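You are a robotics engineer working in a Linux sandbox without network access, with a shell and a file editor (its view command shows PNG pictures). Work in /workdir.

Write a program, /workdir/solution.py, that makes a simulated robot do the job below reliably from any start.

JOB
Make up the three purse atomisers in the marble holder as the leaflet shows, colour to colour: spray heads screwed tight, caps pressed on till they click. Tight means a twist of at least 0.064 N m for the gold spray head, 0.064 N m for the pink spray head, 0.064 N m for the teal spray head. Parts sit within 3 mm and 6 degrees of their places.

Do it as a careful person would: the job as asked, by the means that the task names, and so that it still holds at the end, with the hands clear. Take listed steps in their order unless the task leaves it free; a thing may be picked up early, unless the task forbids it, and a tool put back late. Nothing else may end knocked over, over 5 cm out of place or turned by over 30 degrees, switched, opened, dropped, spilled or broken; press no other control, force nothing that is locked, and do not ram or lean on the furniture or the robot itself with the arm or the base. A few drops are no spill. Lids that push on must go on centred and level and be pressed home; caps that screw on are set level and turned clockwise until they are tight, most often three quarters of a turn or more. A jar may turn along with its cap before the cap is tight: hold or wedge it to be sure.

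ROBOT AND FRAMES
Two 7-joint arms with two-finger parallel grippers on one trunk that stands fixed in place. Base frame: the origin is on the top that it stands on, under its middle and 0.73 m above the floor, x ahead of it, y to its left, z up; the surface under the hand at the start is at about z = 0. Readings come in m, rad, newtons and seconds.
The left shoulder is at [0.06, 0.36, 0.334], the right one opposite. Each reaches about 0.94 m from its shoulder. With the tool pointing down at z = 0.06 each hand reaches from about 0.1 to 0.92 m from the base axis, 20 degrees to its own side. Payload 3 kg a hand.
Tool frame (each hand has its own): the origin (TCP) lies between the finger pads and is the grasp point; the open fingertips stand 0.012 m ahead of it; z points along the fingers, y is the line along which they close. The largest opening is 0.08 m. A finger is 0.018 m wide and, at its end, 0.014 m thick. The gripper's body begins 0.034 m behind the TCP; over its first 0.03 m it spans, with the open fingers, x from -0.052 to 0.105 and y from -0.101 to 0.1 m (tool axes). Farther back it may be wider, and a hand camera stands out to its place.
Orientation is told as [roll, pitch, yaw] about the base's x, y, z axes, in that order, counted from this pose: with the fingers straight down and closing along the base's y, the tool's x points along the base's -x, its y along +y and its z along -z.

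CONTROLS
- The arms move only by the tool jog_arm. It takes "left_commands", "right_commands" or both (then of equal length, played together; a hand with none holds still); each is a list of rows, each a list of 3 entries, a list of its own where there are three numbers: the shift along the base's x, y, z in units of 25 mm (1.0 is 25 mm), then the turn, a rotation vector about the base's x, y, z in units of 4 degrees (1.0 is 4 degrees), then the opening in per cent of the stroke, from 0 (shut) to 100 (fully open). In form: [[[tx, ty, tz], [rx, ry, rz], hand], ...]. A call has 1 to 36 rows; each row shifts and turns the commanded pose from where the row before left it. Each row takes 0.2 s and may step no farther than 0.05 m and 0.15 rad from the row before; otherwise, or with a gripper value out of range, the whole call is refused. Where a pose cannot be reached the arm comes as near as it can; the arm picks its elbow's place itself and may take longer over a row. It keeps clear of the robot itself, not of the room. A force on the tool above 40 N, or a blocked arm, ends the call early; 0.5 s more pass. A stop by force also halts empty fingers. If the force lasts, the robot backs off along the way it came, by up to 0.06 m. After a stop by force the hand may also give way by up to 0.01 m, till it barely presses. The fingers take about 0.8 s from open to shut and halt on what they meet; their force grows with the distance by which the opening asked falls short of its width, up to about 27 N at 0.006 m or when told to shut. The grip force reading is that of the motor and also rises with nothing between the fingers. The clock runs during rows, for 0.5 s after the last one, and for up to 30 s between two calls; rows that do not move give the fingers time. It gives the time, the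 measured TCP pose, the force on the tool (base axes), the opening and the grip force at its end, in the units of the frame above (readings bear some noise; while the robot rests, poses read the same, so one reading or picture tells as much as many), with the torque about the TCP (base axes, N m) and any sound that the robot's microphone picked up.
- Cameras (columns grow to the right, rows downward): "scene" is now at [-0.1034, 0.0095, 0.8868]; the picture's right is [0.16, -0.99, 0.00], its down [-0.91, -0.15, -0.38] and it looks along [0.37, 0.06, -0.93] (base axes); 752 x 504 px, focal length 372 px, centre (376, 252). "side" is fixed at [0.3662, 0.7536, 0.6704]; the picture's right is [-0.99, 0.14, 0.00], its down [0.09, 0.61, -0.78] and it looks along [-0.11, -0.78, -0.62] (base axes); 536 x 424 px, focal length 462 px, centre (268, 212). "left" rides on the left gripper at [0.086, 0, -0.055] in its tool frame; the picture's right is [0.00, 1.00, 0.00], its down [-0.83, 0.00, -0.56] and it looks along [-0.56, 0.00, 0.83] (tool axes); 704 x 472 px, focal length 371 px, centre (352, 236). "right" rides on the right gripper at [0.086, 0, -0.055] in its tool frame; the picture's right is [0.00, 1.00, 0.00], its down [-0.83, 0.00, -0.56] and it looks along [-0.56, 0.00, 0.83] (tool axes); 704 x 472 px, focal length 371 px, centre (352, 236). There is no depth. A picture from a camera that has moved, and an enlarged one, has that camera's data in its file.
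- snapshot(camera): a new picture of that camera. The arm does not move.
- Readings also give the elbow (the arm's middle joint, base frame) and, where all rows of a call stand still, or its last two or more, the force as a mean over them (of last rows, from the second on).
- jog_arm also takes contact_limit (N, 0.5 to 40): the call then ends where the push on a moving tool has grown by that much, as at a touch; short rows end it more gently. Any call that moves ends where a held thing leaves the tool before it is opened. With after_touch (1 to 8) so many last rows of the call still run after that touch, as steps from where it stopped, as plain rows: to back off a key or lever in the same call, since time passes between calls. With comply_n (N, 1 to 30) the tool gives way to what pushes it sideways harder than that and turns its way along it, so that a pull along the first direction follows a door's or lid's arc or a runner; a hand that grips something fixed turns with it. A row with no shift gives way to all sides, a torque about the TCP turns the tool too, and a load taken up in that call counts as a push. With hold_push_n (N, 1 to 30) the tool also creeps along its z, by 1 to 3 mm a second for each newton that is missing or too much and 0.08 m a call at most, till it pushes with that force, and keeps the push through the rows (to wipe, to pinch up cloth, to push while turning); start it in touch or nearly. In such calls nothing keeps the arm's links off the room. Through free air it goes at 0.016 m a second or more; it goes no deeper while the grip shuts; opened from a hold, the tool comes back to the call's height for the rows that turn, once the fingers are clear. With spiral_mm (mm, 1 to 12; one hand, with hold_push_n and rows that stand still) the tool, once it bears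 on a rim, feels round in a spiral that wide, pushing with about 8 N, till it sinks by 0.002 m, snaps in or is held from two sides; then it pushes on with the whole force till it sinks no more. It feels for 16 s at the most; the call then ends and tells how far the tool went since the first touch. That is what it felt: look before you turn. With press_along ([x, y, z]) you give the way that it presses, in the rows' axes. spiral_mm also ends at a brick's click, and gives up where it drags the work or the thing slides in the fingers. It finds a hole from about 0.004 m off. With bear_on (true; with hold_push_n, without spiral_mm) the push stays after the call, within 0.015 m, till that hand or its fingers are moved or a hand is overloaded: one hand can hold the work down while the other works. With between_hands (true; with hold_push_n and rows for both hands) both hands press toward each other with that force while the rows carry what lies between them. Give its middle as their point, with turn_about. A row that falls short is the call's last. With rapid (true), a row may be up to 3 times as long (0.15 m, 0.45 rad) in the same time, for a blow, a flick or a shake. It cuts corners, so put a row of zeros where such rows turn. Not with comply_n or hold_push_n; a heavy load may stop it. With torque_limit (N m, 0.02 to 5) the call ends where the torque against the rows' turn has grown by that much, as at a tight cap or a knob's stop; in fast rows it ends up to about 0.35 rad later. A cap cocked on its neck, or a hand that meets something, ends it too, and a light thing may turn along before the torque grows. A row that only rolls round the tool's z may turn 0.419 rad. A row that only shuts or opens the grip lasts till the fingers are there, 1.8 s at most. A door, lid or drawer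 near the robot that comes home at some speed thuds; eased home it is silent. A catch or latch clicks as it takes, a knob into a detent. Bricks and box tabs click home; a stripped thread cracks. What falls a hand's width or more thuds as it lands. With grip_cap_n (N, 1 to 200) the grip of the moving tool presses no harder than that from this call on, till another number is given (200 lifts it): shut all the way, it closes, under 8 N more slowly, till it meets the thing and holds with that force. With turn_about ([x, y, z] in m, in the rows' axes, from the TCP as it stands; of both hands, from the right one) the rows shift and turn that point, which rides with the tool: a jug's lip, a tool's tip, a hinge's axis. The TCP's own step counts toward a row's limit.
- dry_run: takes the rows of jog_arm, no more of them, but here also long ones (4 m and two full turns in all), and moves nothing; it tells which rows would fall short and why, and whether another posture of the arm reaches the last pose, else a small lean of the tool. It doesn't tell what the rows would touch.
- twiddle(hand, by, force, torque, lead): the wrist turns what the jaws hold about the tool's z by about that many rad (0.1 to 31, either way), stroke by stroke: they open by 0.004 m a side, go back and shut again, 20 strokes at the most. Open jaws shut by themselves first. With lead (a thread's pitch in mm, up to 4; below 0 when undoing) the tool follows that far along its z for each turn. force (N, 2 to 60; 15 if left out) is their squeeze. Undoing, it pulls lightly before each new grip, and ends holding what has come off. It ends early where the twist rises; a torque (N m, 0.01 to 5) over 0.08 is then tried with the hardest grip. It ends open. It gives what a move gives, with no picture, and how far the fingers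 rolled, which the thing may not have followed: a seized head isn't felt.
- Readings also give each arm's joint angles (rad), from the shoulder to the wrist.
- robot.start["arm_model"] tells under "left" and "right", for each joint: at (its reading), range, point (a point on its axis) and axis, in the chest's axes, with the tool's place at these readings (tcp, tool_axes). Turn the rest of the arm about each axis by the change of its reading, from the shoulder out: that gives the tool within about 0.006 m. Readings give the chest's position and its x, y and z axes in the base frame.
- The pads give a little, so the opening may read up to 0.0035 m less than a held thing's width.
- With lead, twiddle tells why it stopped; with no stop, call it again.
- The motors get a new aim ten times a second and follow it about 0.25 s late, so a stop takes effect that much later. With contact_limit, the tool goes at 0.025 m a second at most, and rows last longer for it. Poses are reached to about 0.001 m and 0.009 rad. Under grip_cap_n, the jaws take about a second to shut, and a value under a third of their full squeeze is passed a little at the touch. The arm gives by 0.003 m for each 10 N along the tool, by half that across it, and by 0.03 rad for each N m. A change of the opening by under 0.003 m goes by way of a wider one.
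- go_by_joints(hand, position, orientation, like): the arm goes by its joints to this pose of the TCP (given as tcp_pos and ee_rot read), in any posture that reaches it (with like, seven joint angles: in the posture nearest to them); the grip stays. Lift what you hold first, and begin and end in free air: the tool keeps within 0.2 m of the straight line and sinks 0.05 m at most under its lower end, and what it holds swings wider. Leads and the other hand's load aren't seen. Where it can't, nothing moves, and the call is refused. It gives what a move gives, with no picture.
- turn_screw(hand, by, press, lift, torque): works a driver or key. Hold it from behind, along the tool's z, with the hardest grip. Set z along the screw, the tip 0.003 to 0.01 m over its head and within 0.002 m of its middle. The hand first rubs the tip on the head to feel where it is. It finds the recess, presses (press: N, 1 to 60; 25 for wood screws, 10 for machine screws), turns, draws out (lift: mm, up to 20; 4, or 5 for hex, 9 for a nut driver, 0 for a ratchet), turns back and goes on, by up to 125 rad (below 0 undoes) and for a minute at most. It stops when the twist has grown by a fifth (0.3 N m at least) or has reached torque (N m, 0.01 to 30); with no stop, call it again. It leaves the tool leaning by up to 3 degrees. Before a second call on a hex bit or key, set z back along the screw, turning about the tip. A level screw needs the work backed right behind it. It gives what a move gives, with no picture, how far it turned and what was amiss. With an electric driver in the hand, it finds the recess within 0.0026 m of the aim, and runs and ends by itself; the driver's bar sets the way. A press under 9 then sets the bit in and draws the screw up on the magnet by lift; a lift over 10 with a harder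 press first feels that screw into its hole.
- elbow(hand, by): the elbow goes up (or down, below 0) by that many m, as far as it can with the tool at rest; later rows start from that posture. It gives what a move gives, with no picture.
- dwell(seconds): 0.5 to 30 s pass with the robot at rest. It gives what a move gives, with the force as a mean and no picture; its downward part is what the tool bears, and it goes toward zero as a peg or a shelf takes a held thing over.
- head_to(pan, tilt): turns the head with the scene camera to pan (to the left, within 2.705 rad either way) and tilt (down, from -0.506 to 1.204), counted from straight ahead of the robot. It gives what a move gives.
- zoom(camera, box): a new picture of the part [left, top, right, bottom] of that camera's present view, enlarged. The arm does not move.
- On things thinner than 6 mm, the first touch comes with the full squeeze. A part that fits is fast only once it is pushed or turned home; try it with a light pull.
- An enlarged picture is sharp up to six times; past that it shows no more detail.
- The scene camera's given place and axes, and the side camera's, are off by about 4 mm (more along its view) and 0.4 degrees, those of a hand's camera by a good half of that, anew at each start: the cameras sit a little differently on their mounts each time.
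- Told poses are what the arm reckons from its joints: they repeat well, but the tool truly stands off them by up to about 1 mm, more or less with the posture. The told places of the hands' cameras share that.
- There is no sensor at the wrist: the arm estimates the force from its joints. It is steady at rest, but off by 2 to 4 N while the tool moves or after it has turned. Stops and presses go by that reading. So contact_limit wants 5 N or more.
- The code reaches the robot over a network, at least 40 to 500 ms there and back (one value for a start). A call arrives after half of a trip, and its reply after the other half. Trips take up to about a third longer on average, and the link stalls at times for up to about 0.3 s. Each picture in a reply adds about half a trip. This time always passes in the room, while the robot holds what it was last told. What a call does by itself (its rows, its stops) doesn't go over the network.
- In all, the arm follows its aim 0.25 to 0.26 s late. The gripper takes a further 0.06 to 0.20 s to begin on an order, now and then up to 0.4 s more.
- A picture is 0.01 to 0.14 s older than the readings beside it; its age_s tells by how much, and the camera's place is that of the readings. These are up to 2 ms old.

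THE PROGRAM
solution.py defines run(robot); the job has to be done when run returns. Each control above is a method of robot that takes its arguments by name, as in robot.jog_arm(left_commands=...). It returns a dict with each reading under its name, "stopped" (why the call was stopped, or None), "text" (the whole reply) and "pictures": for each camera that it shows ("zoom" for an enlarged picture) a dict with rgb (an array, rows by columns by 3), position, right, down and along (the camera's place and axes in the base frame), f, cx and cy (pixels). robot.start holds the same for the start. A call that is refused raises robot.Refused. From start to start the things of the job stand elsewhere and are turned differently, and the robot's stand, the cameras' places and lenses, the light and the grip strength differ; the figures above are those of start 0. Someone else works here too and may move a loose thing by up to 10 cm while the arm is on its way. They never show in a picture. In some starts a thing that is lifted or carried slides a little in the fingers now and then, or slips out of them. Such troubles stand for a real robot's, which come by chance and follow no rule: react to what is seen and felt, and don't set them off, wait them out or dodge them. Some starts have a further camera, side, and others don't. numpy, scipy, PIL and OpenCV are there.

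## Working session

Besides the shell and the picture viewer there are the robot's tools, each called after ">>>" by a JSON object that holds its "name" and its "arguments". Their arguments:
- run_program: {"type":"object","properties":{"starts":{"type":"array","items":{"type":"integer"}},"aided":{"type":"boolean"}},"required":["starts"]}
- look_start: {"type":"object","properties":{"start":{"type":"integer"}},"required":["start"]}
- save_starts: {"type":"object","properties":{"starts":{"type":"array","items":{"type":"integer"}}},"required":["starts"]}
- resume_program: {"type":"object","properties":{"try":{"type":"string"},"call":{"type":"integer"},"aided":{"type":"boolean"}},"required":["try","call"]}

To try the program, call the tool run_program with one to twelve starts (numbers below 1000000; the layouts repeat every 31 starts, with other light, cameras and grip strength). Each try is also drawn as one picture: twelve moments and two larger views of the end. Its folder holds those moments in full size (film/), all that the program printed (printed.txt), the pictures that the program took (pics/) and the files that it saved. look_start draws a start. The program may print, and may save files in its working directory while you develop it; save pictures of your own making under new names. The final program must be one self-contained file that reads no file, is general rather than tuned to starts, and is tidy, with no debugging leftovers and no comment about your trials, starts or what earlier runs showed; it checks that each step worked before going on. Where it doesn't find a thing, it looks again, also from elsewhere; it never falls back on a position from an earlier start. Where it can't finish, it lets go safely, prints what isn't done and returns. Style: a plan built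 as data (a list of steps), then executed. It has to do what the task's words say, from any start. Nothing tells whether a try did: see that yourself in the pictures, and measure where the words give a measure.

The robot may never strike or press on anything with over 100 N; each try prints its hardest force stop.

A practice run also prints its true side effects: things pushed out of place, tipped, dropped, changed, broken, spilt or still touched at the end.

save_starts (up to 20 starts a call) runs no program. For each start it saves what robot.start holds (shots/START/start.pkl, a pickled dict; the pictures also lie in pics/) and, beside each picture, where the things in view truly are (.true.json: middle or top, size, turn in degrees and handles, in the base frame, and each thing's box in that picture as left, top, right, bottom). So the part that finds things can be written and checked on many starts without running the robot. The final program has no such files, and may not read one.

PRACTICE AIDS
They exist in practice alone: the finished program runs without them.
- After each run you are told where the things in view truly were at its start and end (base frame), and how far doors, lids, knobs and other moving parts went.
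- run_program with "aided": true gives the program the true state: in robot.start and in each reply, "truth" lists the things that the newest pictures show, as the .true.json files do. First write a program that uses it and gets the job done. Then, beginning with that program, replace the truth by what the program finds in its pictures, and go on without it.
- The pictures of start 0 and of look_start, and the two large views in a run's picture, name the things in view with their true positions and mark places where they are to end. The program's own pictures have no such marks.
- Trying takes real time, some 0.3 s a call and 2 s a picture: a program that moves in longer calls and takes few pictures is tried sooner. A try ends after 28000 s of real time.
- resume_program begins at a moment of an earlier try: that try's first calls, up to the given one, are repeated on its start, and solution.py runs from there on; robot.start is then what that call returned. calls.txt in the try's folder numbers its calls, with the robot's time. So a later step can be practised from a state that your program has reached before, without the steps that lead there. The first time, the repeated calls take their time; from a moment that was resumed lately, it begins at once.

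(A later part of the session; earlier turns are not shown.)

```bash
cd /workdir && cat src/f_cell.py src/g_survey.py
```

```text
# ---------------------------------------------------------------- the table, and moves that keep clear of it

# Resting postures with the hand beside the table; they differ in how the shoulder is turned.
PARKED = np.array([[0.1, -0.6, -0.65, 2.3, -0.35, 1.5, 0], [0.6, -0.8, -0.9, 2.2, -0.55, 1.6, 0],
                   [1.1, -0.8, -1.1, 2.1, -0.6, 1.6, 0], [-0.4, -0.5, -0.25, 2.3, -0.15, 1.45, 0]])
NEAREST_WALL = 0.655


@dataclass
class Station:
    """A tool pose that an arm reaches straight down from a posture above it."""
    arm: Arm
    tool: np.ndarray
    above: np.ndarray
    parked: np.ndarray      # the other arm's posture meanwhile
    cost: float
    grip: np.ndarray = None     # the tool's pose on the part that it takes


class Cell:
    """The two arms and what is known of the things on the table."""

    def __init__(self, robot):
        self.robot = robot
        self.arms = [Arm(robot, "left"), Arm(robot, "right")]
        self.fixtures = [Thing("mast", None, np.eye(4))]
        self.fixtures += [Thing("arm foot", None, shift(arm.chain.points[0, :2], 0)) for arm in self.arms]
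        self.holder = self.leaflet = None
        self.boards, self.loose = [], []
        self.stacks = {colour: [] for colour in COLOURS}       # the parts fitted so far
        self.barred = []        # stations that an arm could not get to
        self.random = np.random.default_rng(0)

    def fitted(self):
        return [part for stack in self.stacks.values() for part in stack]

    def carried(self):
        return [arm.held for arm in self.arms if arm.held]

    def seat(self, kind, colour):
        """The pose at which a part of that kind is set into the holder."""
        return self.holder.pose @ shift(np.array(SOCKETS[colour]) * MM, MEASURES[kind].seat)

    def place_holder(self, pose):
        """Notes the holder's pose; the parts in it go along."""
        for part in self.fitted():
            part.pose = pose @ inverse(self.holder.pose) @ part.pose
        self.holder = Thing("holder", None, pose)

    def things(self, *but):
        everything = [*self.fixtures, self.holder, self.leaflet, *self.boards, *self.loose, *self.fitted()]
        return [thing for thing in everything if thing and thing not in but]

    def room(self, centres, radii, but=()):
        """For each set of balls, its least distance to the table, the wall and the things."""
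        wall = max(NEAREST_WALL, self.leaflet.pose[0, 3] + 0.18 if self.leaflet else 0)
        least = np.minimum(centres[..., 2] - radii + 2 * MM, wall - centres[..., 0] - radii)
        for thing in self.things(*but):
            near = length(centres - thing.middle) < thing.radius + radii + 0.03
            if near.any():
                gaps = thing.distance(centres[near]) - np.broadcast_to(radii, near.shape)[near]
                least[near] = np.minimum(least[near], gaps)
        return np.minimum(least.min(axis=-1), 0.03)

    def hand_room(self, tools, hand, but=()):
        return self.room(carry(tools, hand[:, :3]), hand[:, 3], but)

    def arm_room(self, arm, q, others):
        """The links' least distance to things and robot, per posture and posture of the other arm."""
        def whole(arm, q):
            hand = np.vstack([balls((0,), (-70, 0, 70), (-70,), 40), balls((89,), (0,), (-66,), 22),
                              balls((0,), (0,), (-10,), 40), balls((0,), (-50, 50), (-135,), 46)])
            centres = np.concatenate([arm.chain.ball_centres(q), carry(arm.chain.tool_poses(q), hand[:, :3])], axis=1)
            return centres, np.r_[arm.chain.ball_radii, hand[:, 3]], np.r_[arm.chain.ball_links, [7] * len(hand)]

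        def gap(first, first_radii, second, second_radii):
            apart = length(first[:, :, None] - second[:, None]) - first_radii[:, None] - second_radii
            return apart.min(axis=(1, 2))

        centres, radii, links = whole(arm, q)
        other_centres = whole(self.other(arm), others)[0]
        outer, inner, moving = links >= 6, links <= 2, (links >= 2) & (links <= 6)
        own = np.minimum(self.room(centres[:, moving], radii[moving]),
                         gap(centres[:, outer], radii[outer], centres[:, inner], radii[inner]))
        return np.column_stack([np.minimum(own, gap(centres, radii, other[None], radii + 11 * MM))
                                for other in other_centres])

    def other(self, arm):
        return self.arms[1 - self.arms.index(arm)]

    def postures(self, arm, tools):
        """Postures that reach the tool poses, with the number of the pose that each one reaches."""
        seeds = np.array([[0, bend, twist, 2.3, 0, 1.0, roll] for roll in (-2.4, 0.8)
                          for bend, twist in ((0, 0), (-0.9, 1.4), (-0.9, -1.4), (0.9, 1.4), (0.9, -1.4))])
        which = np.repeat(np.arange(len(tools)), len(seeds))
        q = np.tile(seeds, (len(tools), 1))
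        way = tools[which, :3, 3] - arm.chain.points[0]
        q[:, 0] = heading(way.T) * arm.chain.axes[0, 2] - q[:, 2]
        q, reached = arm.chain.solve(tools[which], q, rounds=6, easing=34)
        return q[reached], which[reached]

    def rises(self, tools, hand):
        """How far the hand must go up from each tool pose to be higher than all the parts."""
        highest = max([0.09] + [carry(part.pose, part.corners)[:, 2].max() for part in self.loose + self.fitted()])
        lowest = (carry(tools, hand[:, :3])[..., 2] - hand[:, 3]).min(axis=-1)
        return np.maximum(highest + 0.02 - lowest, 0)

    def stations(self, arms, tools, hand, rises, costs=0, but=()):
        """The tool poses that can be reached straight down from so far above, the best first."""
        room = self.hand_room(tools, hand, but)
        for share in np.linspace(0, 1, 11)[1:]:
            clear = room > 3 * MM
            room[clear] = np.minimum(room[clear], self.hand_room(raised(tools, share * rises)[clear], hand, but))
        costs = np.asarray(costs) + 8 * MM / np.maximum(room, MM)
        chosen = [k for k in np.argsort(costs) if room[k] > 3 * MM][:60]
        found = []
        for arm in arms if chosen else ():
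            q, which = self.postures(arm, tools[chosen])
            which = np.array(chosen)[which]
            worst = np.zeros((len(q), len(PARKED)))
            for share in np.linspace(0, 1, 5) if len(q) else ():
                q, reached = arm.chain.solve(raised(tools, share * rises)[which], q, rounds=5)
                gap = self.arm_room(arm, q, PARKED)
                cost = arm.chain.strain(q).sum(axis=1)[:, None] + 12 * MM / np.maximum(gap, MM)
                worst = np.maximum(worst, np.where(reached[:, None] & (gap > 3 * MM), cost, np.inf))
            worst += 0.2 * (np.abs(PARKED[:, 0] - self.other(arm).q[0]) > 0.2) + 0.05 * np.abs(PARKED[:, 0])
            for k in np.unique(which[np.isfinite(worst.min(axis=1))]):
                options = np.where(which[:, None] == k, worst, np.inf)
                best, parked = np.unravel_index(options.argmin(), options.shape)
                found.append(Station(arm, tools[k], q[best], PARKED[parked], costs[k] + options.min()))
        return sorted(filter(self.allows, found), key=lambda station: station.cost)

    def way_is_clear(self, arm, start, end):
        """Whether the straight way in the joints keeps as high and as clear as its ends allow."""
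        q = np.linspace(start, end, int(np.abs(end - start).max() / 0.04) + 3)
        tools, hand = arm.chain.tool_poses(q), arm.balls()
        rises = self.rises(tools, hand)
        if rises.max() > max(rises[0], rises[-1]) + 8 * MM or rises[-1] > 0.03:
            return False
        room = np.minimum(self.hand_room(tools, hand), self.arm_room(arm, q, self.other(arm).q[None])[:, 0])
        return room.min() > min(12 * MM, room[0] - MM, max(room[-1] - MM, 2 * MM))

    def routes(self, arm, goal):
        """Clear lists of postures that lead to the goal, the simplest first."""
        def lifted(q, rise):
            return arm.chain.solve(raised(arm.chain.tool_poses(q[None]), rise), q[None])[0][0]

        def candidates():
            halfway = (arm.q + goal) / 2
            yield []
            for rise in (0.03, 0.08, 0.16):
                yield [lifted(halfway, rise)]
            for rise in (0.06, 0.15):
                yield [lifted(arm.q, rise), lifted(goal, rise)]
            yield [PARKED[0]]
            for spread in np.linspace(0.2, 0.9, 80):
                detour = np.clip(self.random.normal(halfway, spread), arm.chain.low + 0.15, arm.chain.high - 0.15)
                yield [detour]
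                yield [lifted(arm.q, 0.08), detour, lifted(goal, 0.08)]

        for stops in candidates():
            if all(self.way_is_clear(arm, a, b) for a, b in zip([arm.q, *stops], [*stops, goal])):
                yield [*stops, goal]

    def travel(self, arm, goal):
        """Takes the arm up and then to the posture through free air; tells whether it got there."""
        rise = self.rises(arm.pose, arm.balls())
        if rise > 3 * MM:
            arm.jog(raised(arm.pose, rise), 0.015)
        for _ in range(4):
            stops = [arm.q, *next(self.routes(arm, goal), [])]
            legs = [q for start, end in zip(stops, stops[1:])
                    for q in np.linspace(start, end, int(np.abs(end - start)[:6].max() / 1.3) + 2)[1:]]
            for q in legs:
                before = arm.q
                if re.search("passed its limit|blocked", arm.swing(q)["text"]):
                    self.fixtures.append(Thing("obstacle", None, arm.pose))
                    arm.swing(before)
                    raise Trouble(f"the {arm.side} arm met something on its way")
                if arm.stray(q) > 0.05:
                    print("! strayed", arm.side, arm.stray(q), q.round(2), arm.q)  #DBG
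                    break
            else:
                return bool(legs)
        return False

    def park(self, arm, posture=PARKED[0]):
        """Takes the arm to a resting posture; if need be, the other arm makes way first."""
        if np.abs(arm.q - posture)[:6].max() < 0.15 or self.travel(arm, posture):
            return
        if not (self.travel(self.other(arm), PARKED[0]) and self.travel(arm, posture)):
            raise Trouble(f"the {arm.side} arm finds no way to its resting place")

    def park_both(self, posture=PARKED[0]):
        for arm in sorted(self.arms, key=lambda arm: abs(arm.pose[1, 3])):
            self.park(arm, posture)

    def go_above(self, stations):
        """Goes above the first station from which the arm can really come down, if there is one."""
        for station in itertools.islice(filter(self.allows, stations), 10):
            arm = station.arm
            self.park(self.other(arm), station.parked)
            if self.travel(arm, station.above) and arm.can_reach(station.tool):
                return station
            print("! barred", arm.side, six(station.tool @ FINGERS_DOWN), station.above.round(2))  #DBG
            self.barred.append(station)
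        return None

    def allows(self, station):
        """Whether no station like this one has proved to be out of reach."""
        return not any(other.arm is station.arm and length((other.tool - station.tool)[:3, 3]) < 6 * MM
                       and length(turn_between(other.tool, station.tool)) < 10 * DEG for other in self.barred)


# ---------------------------------------------------------------- looking over the table

KINDS = ("case", "refill", "head", "cap")


def part_key(kind, colour):
    return kind, None if kind == "refill" else colour


class Survey:
    """Keeps the cell's model of the table up to date, and calibrates the cameras."""

    def __init__(self, cell):
        self.cell, self.robot = cell, cell.robot
        self.lens = View(self.robot.start["pictures"]["scene"])
        self.mount = np.eye(4)
        self.view, self.calibrated = None, False

    def overview(self, times):
        """The table from the head's camera, put together from pictures enlarged so many times."""
        size = self.lens.size
        tile = size // times
        flat = self.lens.pixels([[x, y, 0] for x in (0.05, 0.62) for y in (-0.48, 0.48)])
        counts = np.minimum(np.ceil(np.ptp(flat, axis=0) / tile).astype(int), times)
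        corner = np.clip((flat.min(axis=0) + flat.max(axis=0) - counts * tile) / 2, 0, size - counts * tile)
        rows = []
        for row in range(counts[1]):
            boxes = [np.r_[low, low + tile] for low in corner.astype(int) + [tile * (k, row) for k in range(counts[0])]]
            rows.append([self.robot.zoom(camera="scene", box=box.tolist())["pictures"]["zoom"] for box in boxes])
        rgb = np.vstack([np.hstack([picture["rgb"] for picture in row]) for row in rows])
        return View(dict(rows[0][0], rgb=rgb), self.mount, white_of(rgb))

    def find_furnishings(self, times):
        """Finds the leaflet and the holder in a new overview; gives the overview's paint maps."""
        cell = self.cell
        cell.park_both()
        self.view = view = self.overview(times)
        maps = paint_maps(view)
        leaflet = find_leaflet(view, maps)
        if not leaflet:
            raise Trouble("the leaflet is not to be seen")
        beside = ~covered(view, [leaflet], 0)
        holder = find_holder(view, {paint: where * beside for paint, where in maps.items()},
                             [colour for colour in COLOURS if cell.stacks[colour]])
        if not holder:
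            raise Trouble("the holder is not to be seen")
        cell.leaflet = leaflet
        cell.place_holder(holder.pose)
        return maps

    def calibrate_hand(self, arm):
        """Finds the hand camera's mount and the holder's pose from views with the wrist rolled."""
        cell, holder = self.cell, self.cell.holder
        rolls = (arm.chain.low[6] + arm.chain.high[6]) / 2 + np.array([2.0, 0, -2.0])
        hand = swept(hand_balls(STROKE), np.arange(0, 6.2, 0.4))
        offsets = np.array(list(itertools.product((0, -0.04, 0.04), (0, -0.04, 0.04), (0, 0.04, 0.08))))
        tools = np.array([shift(holder.middle + offset + 0.125 * UP) @ FINGERS_DOWN for offset in offsets])
        stations = cell.stations([arm], tools, hand, 0, 10 * length(offsets))
        views = []
        for roll in rolls:
            if not stations or not cell.travel(arm, np.r_[stations[0].above[:6], roll]):
                raise Trouble(f"the {arm.side} hand cannot look at the holder")
            views.append(arm.look(carry(holder.pose, oblong(0, -4, 180, 80, 30))))
        arm.white = white_of(np.vstack([view.rgb for view in views]))
        for view in views:
            view.white = arm.white
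        x, shares = fit_outline(
            holder.shape, views,
            lambda x: [inverse(view.told @ nudge(x[6:])) @ holder.pose @ nudge(x[:6]) for view in views],
            (*FLAT, *[3 * MM] * 3, *[0.3 * DEG] * 3), 16 * MM)
        print("calib", arm.side, six(nudge(x[:6])), six(nudge(x[6:])), np.round(shares, 2))  #DBG
        if min(shares) < 0.5:
            raise Trouble("the holder is not where it was seen")
        holder.pose, arm.mount = holder.pose @ nudge(x[:6]), nudge(x[6:])
        compare(holder)  #DBG
        cell.park(arm)

    def calibrate(self):
        for arm in self.cell.arms:
            if not self.cell.leaflet and arm.pose[0, 3] > 0.35:
                arm.jog(raised(arm.pose, 0.04))
                arm.jog(shift(min(0.5 - arm.pose[0, 3], 0), 0, 0.42 - arm.pose[2, 3]) @ arm.pose, 0.04)
        self.find_furnishings(2)
        for arm in self.cell.arms:
            self.calibrate_hand(arm)
        holder = self.cell.holder
        flat = self.lens.pixels(carry(holder.pose, holder.corners))
        picture = self.robot.zoom(camera="scene", box=box_round(flat, self.lens.size, 6))["pictures"]["zoom"]
        view = View(picture, white=self.view.white)
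        x, shares = fit_outline(holder.shape, [view], lambda x: [inverse(view.told @ nudge(x)) @ holder.pose],
                                (4 * MM, 4 * MM, 8 * MM, *[0.4 * DEG] * 3), 18 * MM)
        print("calib scene", six(nudge(x)), shares)  #DBG
        if shares[0] < 0.5:
            raise Trouble("the holder is not where it was seen")
        self.mount, self.calibrated = nudge(x), True

    def missing(self):
        cell = self.cell
        wanted = [part_key(kind, colour) for kind in KINDS for colour in COLOURS]
        for part in cell.loose + cell.fitted() + cell.carried():
            wanted.remove((part.kind, part.colour))
        return wanted

    def add_parts(self, view, maps):
        cell = self.cell
        labels = Thing("labels", None, cell.holder.pose,
                       [Block(None, (x - 14, x + 14), (-31, -17), (29, 30)) for x, _ in SOCKETS.values()])
        drawings = Thing("drawings", None, cell.leaflet.pose, [Block(None, (-205, 205), (0, 1), (25, 290), frame=SHEET)])
        known = [labels, drawings, *cell.fitted(), *cell.loose, *cell.carried()]
        cell.loose += find_parts(view, maps, self.missing(), known, [cell.holder, *cell.boards])
        for t in cell.loose: t.view is view and compare(t, f"{t.merit:.2f}")  #DBG
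        show(view, [cell.holder, *cell.loose], "over" if view is self.view else "search", cell.things())  #DBG

    def renew(self):
        """Finds everything anew, from other places if need be."""
        cell = self.cell
        hidden = [part.middle for part in cell.loose]
        maps = self.find_furnishings(4)
        holder = cell.holder
        cell.place_holder(fit_pose(holder.shape, holder.pose, [self.view], shift(holder.middle),
                                   FLAT, 5 * MM, cell.fitted())[0])
        compare(cell.holder)  #DBG
        cell.boards, cell.loose = find_boards(self.view, maps), []
        self.add_parts(self.view, maps)
        if self.missing():
            print("! searching", self.missing())  #DBG
            cell.park_both(PARKED[1])
            view = self.overview(4)
            self.add_parts(view, paint_maps(view))
        hidden = [place for place in hidden if all(length(place - part.middle) > 0.02 for part in cell.loose)]
        for place in [*hidden, *itertools.product((0.3, 0.1, 0.5), (0, -0.2, 0.2, -0.38, 0.38), [0])]:
            if self.missing():
                self.look_at(np.array(place), 0.24)

    def look_at(self, place, width, axis=UP, forget=None):
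        """Looks for missing parts round a place with an empty hand, along the axis if that is level."""
        cell = self.cell
        tools = np.array([shift(place[:2], height) @ turn(0, 0, yaw * DEG) @ FINGERS_DOWN @ shift(0.06, 0, 0)
                          for yaw in range(0, 360, 20) for height in (0.17, 0.22)])
        station = cell.go_above(cell.stations([arm for arm in cell.arms if not arm.held], tools,
                                              hand_balls(STROKE), 0, -8 * np.abs(tools[:, :3, 0] @ axis)))
        print("! look at", place.round(2), bool(station))  #DBG
        if station:
            view = station.arm.look(place + oblong(0, 0, width / MM, width / MM, 0))
            cell.loose = [part for part in cell.loose if part is not forget]
            self.add_parts(view, paint_maps(view))

    def find(self, kind, colour, closely):
        """The loose parts of that kind and colour.  A cap's ends must have been told apart."""
        def known():
            return [part for part in self.cell.loose if (part.kind, part.colour) == part_key(kind, colour)]

        for part in known():
            if closely or kind == "cap" and (tilt(part.pose) > 150 * DEG or abs(facing(part, part.view)) < 0.4):
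                self.look_at(part.middle, 0.12, part.pose[:3, 2], forget=part)
        if not known():
            raise Trouble(f"the {kind} is not to be seen")
        return known()
```

```bash
cd /workdir && cat src/h_grips.py src/i_job.py
```

```text
# ---------------------------------------------------------------- choosing grips

@dataclass(frozen=True)
class Measures:
    """How a kind of part is gripped, and where it goes."""
    grip: float             # height of the pads' middle on the part, when gripped from above
    slant_grip: float       # the same for a slanting grip
    seat: float             # height of its underside over the table when it is set in
    mouth: float            # height at which its underside begins to enter
    slack: float            # how far above the seat it may be let go
    base: int               # what it is aligned with: 0 the holder, 1 the case, 3 the head
    most_lean: float        # degrees that the fingers may be off its axis when it is set in


MEASURES = {"case": Measures(0.047, 0.046, 0.008, 0.030, 0.003, 0, 20),
            "refill": Measures(0.073, 0.071, 0.012, 0.078, 0.016, 1, 55),
            "head": Measures(0.023, 0.0265, 0.071, 0.096, 0.002, 1, 55),
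            "cap": Measures(0.024, 0.022, 0.080, 0.1125, 0.005, 3, 55)}
PADS = 3 * MM           # their middle lies so far ahead of the tool's origin
FITTING_LEANS = (0, 10, 20, -15, 30, 47, 40, 55)        # the seat stays in the camera's view
CARRYING_LEANS = (0, 180, *(side * lean for lean in (20, 30, 40, 47, 55, 70, 90, 110, 125, 135, 145, 155)
                            for side in (1, -1)))
SET_DOWN_TILTS = {"case": (0, 90), "refill": (0, 90), "head": (0, 101), "cap": (0, 90, 108)}


def grip_at(height, lean, spin=0):
    """The tool's pose in a part's frame; a positive lean brings the camera toward its underside."""
    return turn(0, 0, spin * DEG) @ shift(0, 0, height) @ turn(0, -lean * DEG, 0) @ FINGERS_DOWN @ shift(0, 0, -PADS)


def grips_on(kind, leans):
    """Grips square to a part's axis, each with its cost.  A case can be taken by its round neck, too."""
    measures, grips = MEASURES[kind], []
    for rank, lean in enumerate(leans):
        height = measures.grip if lean == 0 else measures.slant_grip if abs(lean) < 120 else 12 * MM
        if kind in ("case", "refill") and 60 < abs(lean) < 120:
            grips += [(rank / 2 + 3, grip_at(end, lean)) for end in (0.012, height + 0.005)]
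            height = 0.035
        grips.append((rank / 2, grip_at(height, lean)))
        if kind == "case" and abs(lean) <= 20:
            grips += [(rank / 2 + 4, grip_at(0.07 + abs(lean) * 0.1 * MM, lean, spin)) for spin in range(0, 90, 15)]
    return grips


def skew_grips(part):
    """Grips aslant or end to end, each with its cost; they only serve to move a lying part."""
    skews = {"case": (15,), "refill": (15, 30, 45)}.get(part.kind, range(15, 91, 15))
    heights = (0.015, 0.035, 0.05) if part.kind == "case" else (0.015, 0.04, 0.065) if part.kind == "refill" else (0.019,)
    return [(14 + skew % 90 / 10 + abs(lean) / 20,
             grip_at(height, way) @ turn(0, 0, side * skew * DEG) @ turn(0, lean * DEG, 0))
            for skew, side, way, lean, height in itertools.product(skews, (1, -1), (90, -90), (0, -22, 22, 42), heights)]


def opening_for(part, grip):
    """An opening that leaves a little room on both sides of the part."""
    between = balls((-11, 0, 11), range(-45, 46), range(-18, 15, 4), 0)[:, :3]
    inside = between[part.distance(carry(part.pose @ grip, between)) < 0.5 * MM]
    return min(2 * np.abs(inside[:, 1]).max(initial=0) + 10 * MM, STROKE)


def tools_on(kind, poses, grip):
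    """Tool poses with that grip on a part at any of the poses, the fingers closing about level."""
    spins = [turn(0, 0, spin * DEG) for spin in range(0, 360, 90 if kind == "case" else 15)]
    tools = (np.array(poses)[:, None] @ np.array(spins) @ grip).reshape(-1, 4, 4)
    return tools[(tools[:, 2, 2] < 0.05) & (np.abs(tools[:, 2, 1]) < 0.45)]


class Grips:
    """Finds grips with which an arm can both take a part and put it down."""

    def __init__(self, cell):
        self.cell = cell

    def stations(self, arms, part, poses, grip, but, load=None):
        """Stations for a part at any of the poses.  Near the table the grip may be a little higher."""
        tools = tools_on(part.kind, poses, grip)
        if not len(tools):
            return []
        low = carry(tools @ inverse(grip), 0.025 * UP)[:, 2] < 0.024
        tools = np.vstack([tools, *(raised(tools[low], rise * MM) for rise in (2.5, 5, 6.5))])
        costs = np.r_[np.zeros(len(low)), np.repeat((1, 2, 3.5), low.sum())] + 8 * np.abs(tools[:, 2, 1])
        hand = hand_balls(opening_for(part, grip))
        rises = self.cell.rises(tools, hand if load is None else load)
        return self.cell.stations(arms, tools, hand, rises, costs, but)

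    def ways(self, part, sources, targets, grips, but, target_but):
        """Stations at the sources whose arm and grip also serve a target, the best first."""
        found = []
        for cost, grip in sorted(grips, key=lambda pair: pair[0]):
            if not targets or found and found[0].cost < 3 + cost:
                break
            takes = self.stations(self.cell.arms, part, sources, grip, [part, *but])
            arms = [arm for arm in self.cell.arms if any(take.arm is arm for take in takes)]
            puts = self.stations(arms, part, targets, grip, [part, *target_but]) if arms else []
            put_costs = {put.arm: put.cost for put in reversed(puts)}
            found += [replace(take, grip=grip, cost=take.cost + put_costs[take.arm] + cost)
                      for take in takes if take.arm in put_costs]
            found.sort(key=lambda take: take.cost)
        return found

    def fitting_ways(self, part, colour, poses=None, but=()):
        cell = self.cell
        grips = grips_on(part.kind, [lean for lean in FITTING_LEANS if lean <= MEASURES[part.kind].most_lean])
        return self.ways(part, poses or [part.pose], [cell.seat(part.kind, colour)], grips,
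                         but, [*but, *cell.stacks[colour]])

    def resting_poses(self, part, lean):
        """Poses with that tilt in which the part could be set down where the table is freest."""
        grid = np.array(list(itertools.product(np.arange(0.18, 0.5, 0.02), np.arange(-0.34, 0.36, 0.02), [0.03])))
        free = np.min([thing.distance(grid) for thing in self.cell.things(part)], axis=0)
        poses = []
        for _ in range(4):
            spot = grid[free.argmax()]
            free = np.minimum(free, length(grid - spot))
            for yaw in range(0, 360 if lean else 90 if part.kind == "case" else 30, 30):
                pose = turn(0, 0, yaw * DEG) @ turn(0, lean * DEG, 0)
                poses.append(shift(spot[:2], -carry(pose, part.corners)[:, 2].min()) @ pose)
        return poses

    def carrying_ways(self, part, colour=None, but=()):
        """Stations to take the part from, and poses to set it down in: upright if that can be.

        With a colour, poses are preferred from which it can be fitted to that atomiser.
        """
        slope = tilt(part.pose) / DEG
        grips = grips_on(part.kind, sorted(CARRYING_LEANS, key=lambda lean: abs(abs(lean) - slope)))
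        grips += skew_grips(part) if 50 < slope < 130 else []
        for lean in SET_DOWN_TILTS[part.kind]:
            targets = self.resting_poses(part, lean)
            handy = self.fitting_ways(part, colour, targets)[:16] if colour else []
            targets = [take.tool @ inverse(take.grip) for take in handy] or targets
            takes = self.ways(part, [part.pose], targets, grips, but, ())
            if takes:
                return takes, targets
        return None


# ---------------------------------------------------------------- the job

FIRM = (0.5 * MM, 0.3 * MM, 0.25 * MM, 0.3 * DEG, 0.3 * DEG, 0.5 * DEG)
SLID = (0.7 * MM, 0.3 * MM, 3 * MM, 0.3 * DEG, 0.5 * DEG, 0.5 * DEG)
SWUNG = (2 * MM, 0.3 * MM, 3 * MM, 0.3 * DEG, 3 * DEG, 0.5 * DEG)
# How a part may have moved in the fingers: slide (mm), swing (degrees), spread, and doubt of it.
HOLDS = [(0, 0, FIRM, 0), *((slide, 0, SLID, 0.05) for slide in (4, 8, 12, 16, -4)),
         *((slide, swing, SWUNG, 0.15) for swing in (0, 8, -8, 18, -18, 30, -30) for slide in (0, 8))]
IN_PLACE = (3 * MM, 3 * MM, 0.3 * MM, 0.05 * DEG, 0.05 * DEG, 2 * DEG)


class Job:
    """The steps of the job.  Each checks its outcome and raises Trouble if it is not right."""

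    def __init__(self, robot):
        self.robot = robot
        self.cell = Cell(robot)
        self.survey = Survey(self.cell)
        self.grips = Grips(self.cell)
        self.clicked, self.taken_from, self.in_doubt = set(), None, False

    def holding(self):
        return next((arm for arm in self.cell.arms if arm.held), None)

    def take(self, part, stations):
        """Looks at the part from close by, and grips it."""
        cell = self.cell
        station = cell.go_above(stations)
        if not station:
            raise Trouble(f"no arm reaches the {part.kind}")
        arm, expected = station.arm, part.pose
        view = arm.look(carry(part.pose, part.corners), 8 * MM)
        share = refit(part, [view, part.view], cell.things(part), 7 * MM)
        pin_down(part, view, cell.things(part))
        print("take", arm.side, six(inverse(expected) @ station.tool @ FINGERS_DOWN), round(share, 2)); compare(part); show(view, [part], "take", cell.things())  #DBG
        if share < 0.5:
            raise Trouble(f"the {part.kind} is not where it was seen")
        tool = part.pose @ inverse(expected) @ station.tool
        arm.asked = opening_for(part, station.grip)
        arm.settle(raised(tool, arm.pose[2, 3] - tool[2, 3] - 5 * MM))
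        if arm.feel_down(arm.pose[2, 3] - tool[2, 3]) > 4 * MM:
            cell.barred.append(station)
            raise Trouble(f"the fingers do not get down to the {part.kind}")
        arm.set_fingers(0, grip_cap_n=18 if part.kind == "refill" else 200)
        if arm.opening < 10 * MM:
            raise Trouble(f"the fingers did not close on the {part.kind}")
        cell.loose.remove(part)
        arm.hold(part)
        self.taken_from = part.pose

    def let_go(self, arm):
        arm.held = None
        arm.set_fingers(arm.opening + 0.011)

    def bring(self, arm, targets, but=()):
        """Brings the held part above one of the targets; gives the station there, if there is one."""
        stations = self.grips.stations([arm], arm.held, targets, inverse(arm.grasp), but, arm.balls())
        return self.cell.go_above(stations)

    def set_down(self, arm, targets):
        """Sets the held part down at one of the targets, else on a free spot or where it came from."""
        part = arm.held
        free_spots = [self.grips.resting_poses(part, lean) for lean in SET_DOWN_TILTS[part.kind]]
        for poses in filter(None, [targets, *free_spots, [self.taken_from]]):
            station = self.bring(arm, poses)
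            if station:
                if arm.feel_down(arm.pose[2, 3] - station.tool[2, 3] - 0.014) < 2 * MM:
                    arm.feel_down(0.03, 6, 1.2 * MM)
                self.let_go(arm)
                return self.survey.renew()
        raise Trouble(f"there is no room to set the {part.kind} down")

    def make_handy(self, part, colour):
        """Moves a part that cannot be fitted from where it lies, or else the part in its way."""
        grips, wanted = self.grips, part
        ways = grips.carrying_ways(part, colour)
        neighbours = sorted(self.cell.loose, key=lambda other: length(other.middle - wanted.middle))[1:6]
        for count, other in enumerate(neighbours, 1):
            if not ways and (grips.fitting_ways(wanted, colour, but=neighbours[:count])
                             or grips.carrying_ways(wanted, colour, neighbours[:count])):
                part, ways = other, grips.carrying_ways(other)
        if not ways:
            raise Trouble(f"no grip is found on the {wanted.kind}")
        print("! moving", part.colour, part.kind, round(tilt(part.pose) / DEG), "to", round(tilt(ways[1][0]) / DEG), "lean", round(six(ways[0][0].grip @ FINGERS_DOWN)[4]))  #DBG
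        self.take(part, ways[0])
        self.set_down(self.holding(), ways[1])

    def fetch(self, kind, colour):
        for _ in range(5):
            parts = sorted(self.survey.find(kind, colour, self.in_doubt), key=lambda part: tilt(part.pose))
            ways = [(stations, part) for part in parts if (stations := self.grips.fitting_ways(part, colour))]
            if ways:
                stations, part = min(ways, key=lambda way: way[0][0].cost)
                return self.take(part, stations)
            self.make_handy(parts[0], colour)
        raise Trouble(f"the {kind} does not come to lie so that it can be fitted")

    def sight_held(self, arm, view):
        """Measures how the part sits in the fingers; it may have slid in them or, less likely, swung."""
        part, best = arm.held, (0, None)
        for slide, swing, spread, doubt in HOLDS:
            guess = raised(arm.pose @ turn(0, swing * DEG, 0) @ arm.grasp, -slide * MM)
            pose, shares = fit_pose(part.shape, guess, [view], arm.pose, spread, 4 * MM, self.cell.things())
            best = max(best, (shares[0] - doubt, pose), key=lambda pair: pair[0])
            if best[0] > 0.82 - doubt:
                break
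        print("held", round(float(best[0]), 2), slide, swing, six(inverse(part.pose) @ best[1]) if best[0] else 0)  #DBG
        if best[0] < 0.45:
            show(view, [part], "lost", self.cell.things())  #DBG
            raise Trouble(f"the {part.kind} is not seen in the fingers")
        if length((best[1] - part.pose)[:3, 3]) > 4 * MM: print("! slid", part.kind, six(inverse(part.pose) @ best[1]))  #DBG
        part.pose = best[1]
        arm.hold(part)

    def align(self, arm, base, on_base):
        """Brings the held part just over its seat, given in the frame of the thing under it."""
        cell, part = self.cell, arm.held
        measures = MEASURES[part.kind]
        depth = measures.mouth - measures.seat
        pose = base.pose
        for _ in range(4):
            mouth = shift((pose @ on_base)[:2, 3], measures.mouth)
            view = arm.look(np.vstack([carry(part.pose, part.corners), carry(mouth, oblong(0, 0, 44, 44, -35))]))
            self.sight_held(arm, view)
            pose, shares = fit_pose(base.shape, raised(pose, base.pose[2, 3] - pose[2, 3]), [view], mouth,
                                    IN_PLACE, 5 * MM, [part, *cell.things(base)])
            seen = Thing(base.kind, base.colour, pose); print("base", shares); compare(part); compare(seen); show(view, [part, seen], "align", cell.things(base))  #DBG
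            if shares[0] < 0.45:
                raise Trouble(f"the {base.kind} is not where it was seen")
            goal = raised(pose @ on_base @ inverse(arm.grasp), depth + 4 * MM)
            change = length((goal @ arm.grasp - part.pose)[:3, 3])
            arm.settle(goal)
            print("change", round(change * 1000, 2), "miss", six(inverse(goal) @ arm.pose))  #DBG
            if change < 2 * MM:
                return
        raise Trouble(f"the {part.kind} does not come to rest over its seat")

    def insert(self, arm, colour, tool):
        """Lowers the held part onto its seat, and lets go once it has gone deep enough."""
        part = arm.held
        measures = MEASURES[part.kind]
        base = [self.cell.holder, *self.cell.stacks[colour]][measures.base]
        on_base = inverse(base.pose) @ tool @ arm.grasp
        if arm.feel_down(part.pose[2, 3] - measures.mouth - 0.018) > 3 * MM:
            raise Trouble(f"the {part.kind} met something above its seat")
        toward_camera = inverse(base.pose)[:3, :3] @ tool[:3, 0] * (1, 1, 0)    # the least certain way
        for offset in (0, 0, 0.8, -0.8, 1.6, -1.6):
            self.align(arm, base, shift(offset * MM * toward_camera / length(toward_camera)) @ on_base)
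            start, arm.heard_click = arm.pose, False
            beyond, limit = (6 * MM, 15) if part.kind == "cap" else (3 * MM, 7)
            short = arm.feel_down(measures.mouth - measures.seat + 4 * MM + beyond, limit, 2.5 * MM) - beyond
            print("short", round(short * 1000, 1))  #DBG
            if short < measures.slack:
                if part.kind == "cap" and arm.heard_click:
                    self.clicked.add(colour)
                return self.let_go(arm)
            print("! stuck", part.kind, colour, round(short * 1000, 1))  #DBG
            arm.jog(start, 5 * MM)
        raise Trouble(f"the {part.kind} does not go home")

    def check_seat(self, arm, part, seat):
        """Lifts the empty hand a little, and looks whether the part is at its seat."""
        arm.jog(raised(arm.pose, 0.04), 0.015)
        part.pose = seat
        view = arm.look(carry(seat, part.corners), 5 * MM)
        pose, shares = fit_pose(part.shape, seat, [view], shift(part.middle),
                                (2 * MM, 2 * MM, 2 * MM, DEG, DEG, 2 * DEG), 4 * MM, self.cell.things(part))
        seen = Thing(part.kind, part.colour, pose); print("seat", shares, six(inverse(seat) @ pose)); compare(seen); show(view, [seen], "seat", self.cell.things(part))  #DBG
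        if shares[0] < 0.4 or abs(pose[2, 3] - seat[2, 3]) > 3 * MM or tilt(pose) > 6 * DEG:
            raise Trouble(f"the {part.kind} is not seen at its seat")

    def fit(self, kind, colour):
        """Puts a part of that kind onto the stack of that colour."""
        cell = self.cell
        self.put_away(but=part_key(kind, colour))
        if not self.holding():
            self.fetch(kind, colour)
        arm = self.holding()
        part, seat = arm.held, cell.seat(kind, colour)
        station = self.bring(arm, [seat], cell.stacks[colour])
        if not station:
            raise Trouble(f"the {kind} cannot be fitted as it is held")
        try:
            self.insert(arm, colour, station.tool)
        except Slipped:                     # it may have fallen into place
            print("! slipped over the seat")  #DBG
            arm.set_fingers(HEAD_OPENING)
        self.check_seat(arm, part, seat)
        cell.stacks[colour].append(part)

    def go_onto(self, part, height, hand):
        """Brings an empty hand down, centred on a fitted part, to that height over its underside."""
        cell = self.cell
        tools = tools_on(part.kind, [part.pose], shift(0, 0, height) @ FINGERS_DOWN)
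        stations = cell.stations(cell.arms, tools, hand, cell.rises(tools, hand), but=cell.stacks[part.colour])
        stations.sort(key=lambda station: station.cost + length(station.above - station.arm.q) / 4)
        station = cell.go_above(stations)
        if not station:
            raise Trouble(f"no arm reaches the {part.kind}")
        arm = station.arm
        view = arm.look(carry(part.pose, part.corners), 5 * MM)
        pose, shares = fit_pose(part.shape, part.pose, [view], shift(part.middle), IN_PLACE, 5 * MM, cell.things(part))
        seen = Thing(part.kind, part.colour, pose); print("onto", shares, arm.q); compare(seen); show(view, [seen], "onto", self.cell.things(part))  #DBG
        if shares[0] < 0.45:
            raise Trouble(f"the {part.kind} is not where it was seen")
        tool = pose @ inverse(part.pose) @ station.tool
        arm.asked = HEAD_OPENING if part.kind == "head" else 0
        arm.settle(raised(tool, arm.pose[2, 3] - tool[2, 3]))
        if arm.feel_down(arm.pose[2, 3] - tool[2, 3]) > 2 * MM:
            raise Trouble(f"the fingers met something beside the {part.kind}")
        return arm

    def screw(self, colour):
        """Turns the head till the twist stays; for more leverage its wide skirt is gripped."""
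        head = self.cell.stacks[colour][2]
        hand = swept(hand_balls(HEAD_OPENING), np.linspace(0, TWIST_STROKE, 7))
        for height in (0.026, 0.0165):
            arm = self.go_onto(head, height, hand)
            for _ in range(9):
                text = arm.read(self.robot.twiddle(hand=arm.side, by=TWIST_STROKE, force=20,
                                                   torque=TWIST, lead=PITCH_MM))["text"]
                if "rose to the torque" in text and float(re.search(r"rolled: (\S+)", text)[1]) < 0.4:
                    return self.check_seat(arm, head, raised(self.cell.seat("head", colour), -3 * MM))
        raise Trouble("the head does not get tight")

    def press(self, colour):
        """Presses on a cap that has not clicked while it was set on."""
        if colour in self.clicked:
            return
        print("! pressing")  #DBG
        cap = self.cell.stacks[colour][3]
        arm = self.go_onto(cap, 0.057, hand_balls(0))
        arm.heard_click = False
        left_over = arm.feel_down(0.018, 22, 1.5 * MM)
        if not arm.heard_click and left_over > 11 * MM:
            raise Trouble("the cap does not click")
        self.check_seat(arm, cap, cap.pose)

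    def recover(self):
        """Opens empty hands, sets down what is held, and finds everything anew."""
        for arm in self.cell.arms:
            if not arm.held and arm.asked < 0.03:
                arm.set_fingers(arm.opening + 0.012)
        if self.survey.calibrated:
            self.survey.renew()

    def put_away(self, but=None):
        arm = self.holding()
        if arm and (arm.held.kind, arm.held.colour) != but:
            self.set_down(arm, None)

    def clear_hands(self):
        self.put_away()
        self.cell.park_both()

    def look_over_table(self):
        self.survey.calibrate()
        self.survey.renew()

    def attempt(self, step):
        """Does a step, with fresh looks between the attempts; gives None, or why it failed."""
        reason = None
        for count in range(ATTEMPTS):
            self.in_doubt = count > 0 and count % 2 == 0
            try:
                if count:
                    self.recover()
                if count % 2 == 0:
                    self.put_away()
                print("==", step.name, STATE["calls"])  #DBG
                return step.action(self, *step.arguments)
            except (Trouble, self.robot.Refused) as trouble:
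                reason = str(trouble)
                print("!", STATE["calls"], step.name, reason)  #DBG
        return reason


# ---------------------------------------------------------------- the plan

ATTEMPTS = 8
TWIST = 0.085           # N m; a head is tight from 0.064 on
TWIST_STROKE = 1.6      # rad
PITCH_MM = 2
HEAD_OPENING = 0.04


@dataclass
class Step:
    name: str
    action: object
    arguments: tuple = ()
    colour: str = None      # the atomiser it belongs to; without one, all later steps need it


def make_plan():
    plan = [Step("look over the table", Job.look_over_table)]
    for kind, colour in itertools.product(KINDS, COLOURS):
        plan.append(Step(f"fit the {kind} of the {colour} atomiser", Job.fit, (kind, colour), colour))
        if kind == "head":
            plan.append(Step(f"screw the {colour} head tight", Job.screw, (colour,), colour))
        if kind == "cap":
            plan.append(Step(f"press the {colour} cap till it clicks", Job.press, (colour,), colour))
    return plan


def run(robot):
    job = Job(robot)
    failed = set()
    for step in make_plan():
        reason = "an earlier step failed" if failed & {None, step.colour} else job.attempt(step)
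        if reason:
            failed.add(step.colour)
            print(f"Not done: {step.name} ({reason}).")
    reason = job.attempt(Step("clear the hands", Job.clear_hands))
    if reason:
        print(f"Not done: clear the hands ({reason}).")
    elif not failed:
        print("All three atomisers are made up.")
```

```bash
cd /workdir && cat tmp/dbg.py tmp/build.sh tmp/fk.sh tmp/ed.py; ls tmp; wc -l tmp/*.py
```

```text
import sys, pickle, time
np.set_printoptions(precision=2, suppress=True, linewidth=200)
STATE = {"truth": [], "n": 0, "calls": 0, "t": 0}
def six(T): return np.r_[T[:3, 3] * 1000, Rotation.from_matrix(T[:3, :3]).as_rotvec() / DEG]
def compare(t, tag=""):
    c = [x for x in STATE["truth"] if t.kind in x["name"].split() and (t.colour or "") in x["name"]]
    mid = carry(t.pose, [0, 0, 0.042]) if t.kind == "refill" else t.middle
    s = f"  {tag} {t.colour} {t.kind} at {(mid * 1000).round(1)} tilt {tilt(t.pose) / DEG:.1f}"
    if c:
        x = min(c, key=lambda x: length(t.middle - x["centre"]))
        s += f" | err {((mid - x['centre']) * 1000).round(1)} true tilt {x['tilt']}"
        if t.kind in ("case", "holder"): s += f" dyaw {(heading(t.pose[:, 0]) / DEG - x['yaw'] + 45) % 90 - 45:.1f}"
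        else: s += f" yaw {x['yaw']}"
        s += "".join(f" {k}={v}" for k, v in x.items() if k not in ("name", "centre", "size", "yaw", "tilt", "foot_top_z", "box"))
    print(s)
def show(v, things, tag, others=()):
    im = np.clip(v.rgb[..., ::-1] * 1.2, 0, 255).astype(np.uint8).copy()
    for t in things:
        seen = inverse(v.pose) @ t.pose
        P, n, pa = outline(v, t.shape, seen, [o for o in [*others, *things] if o is not t])
        if not len(P): continue
        fl = v.flatten(carry(seen, P)); o, s = find_edges(v, fl, n, pa, 3)
        for a, c, d in zip(fl, o, s):
            cv2.circle(im, tuple(np.round(a * 16).astype(int)), 12, (0, 255, 0) if d > 0.035 and abs(c) < 1.5 else (0, 0, 255), -1, cv2.LINE_AA, 4)
    STATE["n"] += 1
    name = f"v{STATE['calls']:03d}_{STATE['n']:03d}_{tag}"
    cv2.imwrite(name + ".jpg", im)
    pickle.dump(dict(png=cv2.imencode(".png", v.rgb)[1], f=v.f, centre=v.centre, pose=v.pose, told=v.told, white=v.white,
                     riders=[(r.pose, r.corners[:, 1].max() * 2 - 0.056) for r in v.riders], truth=STATE["truth"],
                     things=[(t.kind, t.colour, t.pose) for t in things], others=[(t.kind, t.colour, t.pose) for t in others]), open(name + ".pkl", "wb"))
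class Spy:
    def __init__(s, robot):
        s.robot = robot; s.start = robot.start; s.Refused = robot.Refused; STATE["truth"] = robot.start.get("truth") or []
    def __getattr__(s, name):
        def call(**k):
            STATE["calls"] += 1
            r = getattr(s.robot, name)(**k)
            if r.get("truth"): STATE["truth"] = r["truth"]
            if "time_s" in r:
                STATE["t"] = r["time_s"]
                side = k.get("hand") or ("left" if "left_commands" in k else "right")
                extra = [l for l in r["text"].split("\n") if not l.startswith(("left_", "right_", "chest", "head", "time_s", "left joints allow", "right joints allow"))]
                opts = {a: b for a, b in k.items() if a not in ("left_commands", "right_commands", "position", "orientation", "like", "hand")}
                if extra or opts or r["stopped"]:
                    print(f"    #{STATE['calls']} t{r['time_s']} {name} {side[0]} {opts} p{np.array(r[side + '_tcp_pos']) * 1000} F{r[side + '_ft_force']} M{r[side + '_moment']} o{r[side + '_opening'] * 1000:.1f} g{r[side + '_finger_force']}", extra or r["stopped"] or "")
            return r
        return call
_run = run
def run(robot):
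    t = time.time(); out = sys.stdout; sys.stdout = open("log.txt", "w", buffering=1)
    try:
        _run(Spy(robot))
    finally:
        print("real", round(time.time() - t), "cpu", round(time.process_time())); sys.stdout = out
        print("".join(l for l in open("log.txt") if l.startswith(("!", "real", "Not done", "All ")))[-900:])
#!/bin/bash
# build.sh [final | experiment file]
cd /workdir
if [ "$1" = final ]; then cat src/[a-z]_*.py | grep -v '#DBG' > solution.py
else cat src/[a-z]_*.py $1 tmp/dbg.py > solution.py; fi
python3 -m py_compile solution.py && wc -l solution.py
#!/bin/bash
# fk.sh "drop seed" layouts...
cd /workdir/tmp; export OMP_NUM_THREADS=1 OPENBLAS_NUM_THREADS=1; A=$1; shift
printf '%s\n' "$@" | xargs -P2 -I{} sh -c "timeout 250 python3 fake.py {} $A > /tmp/fk_{}.txt 2>&1"
for n in "$@"; do echo "--- $n"; grep -E '^(!|real|Not done|All )' /tmp/fk/$n/log.txt | grep -v -e 'earlier step' -e 'pressing' | cut -c1-130 | uniq | head -${MAX:-9}; grep -A99 Traceback /tmp/fk_$n.txt | tail -7; done
def rep(f,*pairs):
    f='/workdir/src/'+f;s=open(f).read()
    for a,b in zip(pairs[::2],pairs[1::2]):
        assert s.count(a)==1,(s.count(a),a)
        s=s.replace(a,b)
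    open(f,'w').write(s)
def between(f,a,b,new):
    f='/workdir/src/'+f;s=open(f).read();assert s.count(a)==1,a
    i=s.index(a);j=s.index(b,i+len(a)) if b else len(s)
    open(f,'w').write(s[:i]+new+s[j:])
a.png
a.txt
all.py
b.png
b.txt
bound.pkl
build.sh
dbg.py
dims.py
ed.py
fake.py
fk.sh
kin.py
lib.py
mont.py
obst.py
pk.py
plot.py
r2.py
rect.py
t1.py
t10.py
t11.py
t12.py
t13.py
t2.py
t3.py
t4.py
t5.py
t6.py
t7.py
t8.py
t9.py
x1.py
x2.py
x3.py
  1710 tmp/all.py
    56 tmp/dbg.py
    57 tmp/dims.py
    10 tmp/ed.py
    87 tmp/fake.py
    49 tmp/kin.py
    28 tmp/lib.py
    16 tmp/mont.py
    20 tmp/obst.py
    14 tmp/pk.py
    12 tmp/plot.py
     9 tmp/r2.py
    23 tmp/rect.py
    17 tmp/t1.py
    10 tmp/t10.py
    15 tmp/t11.py
    27 tmp/t12.py
    10 tmp/t13.py
    24 tmp/t2.py
     8 tmp/t3.py
    42 tmp/t4.py
    15 tmp/t5.py
    10 tmp/t6.py
    24 tmp/t7.py
    11 tmp/t8.py
    17 tmp/t9.py
    52 tmp/x1.py
     8 tmp/x2.py
    24 tmp/x3.py
  2405 total
```

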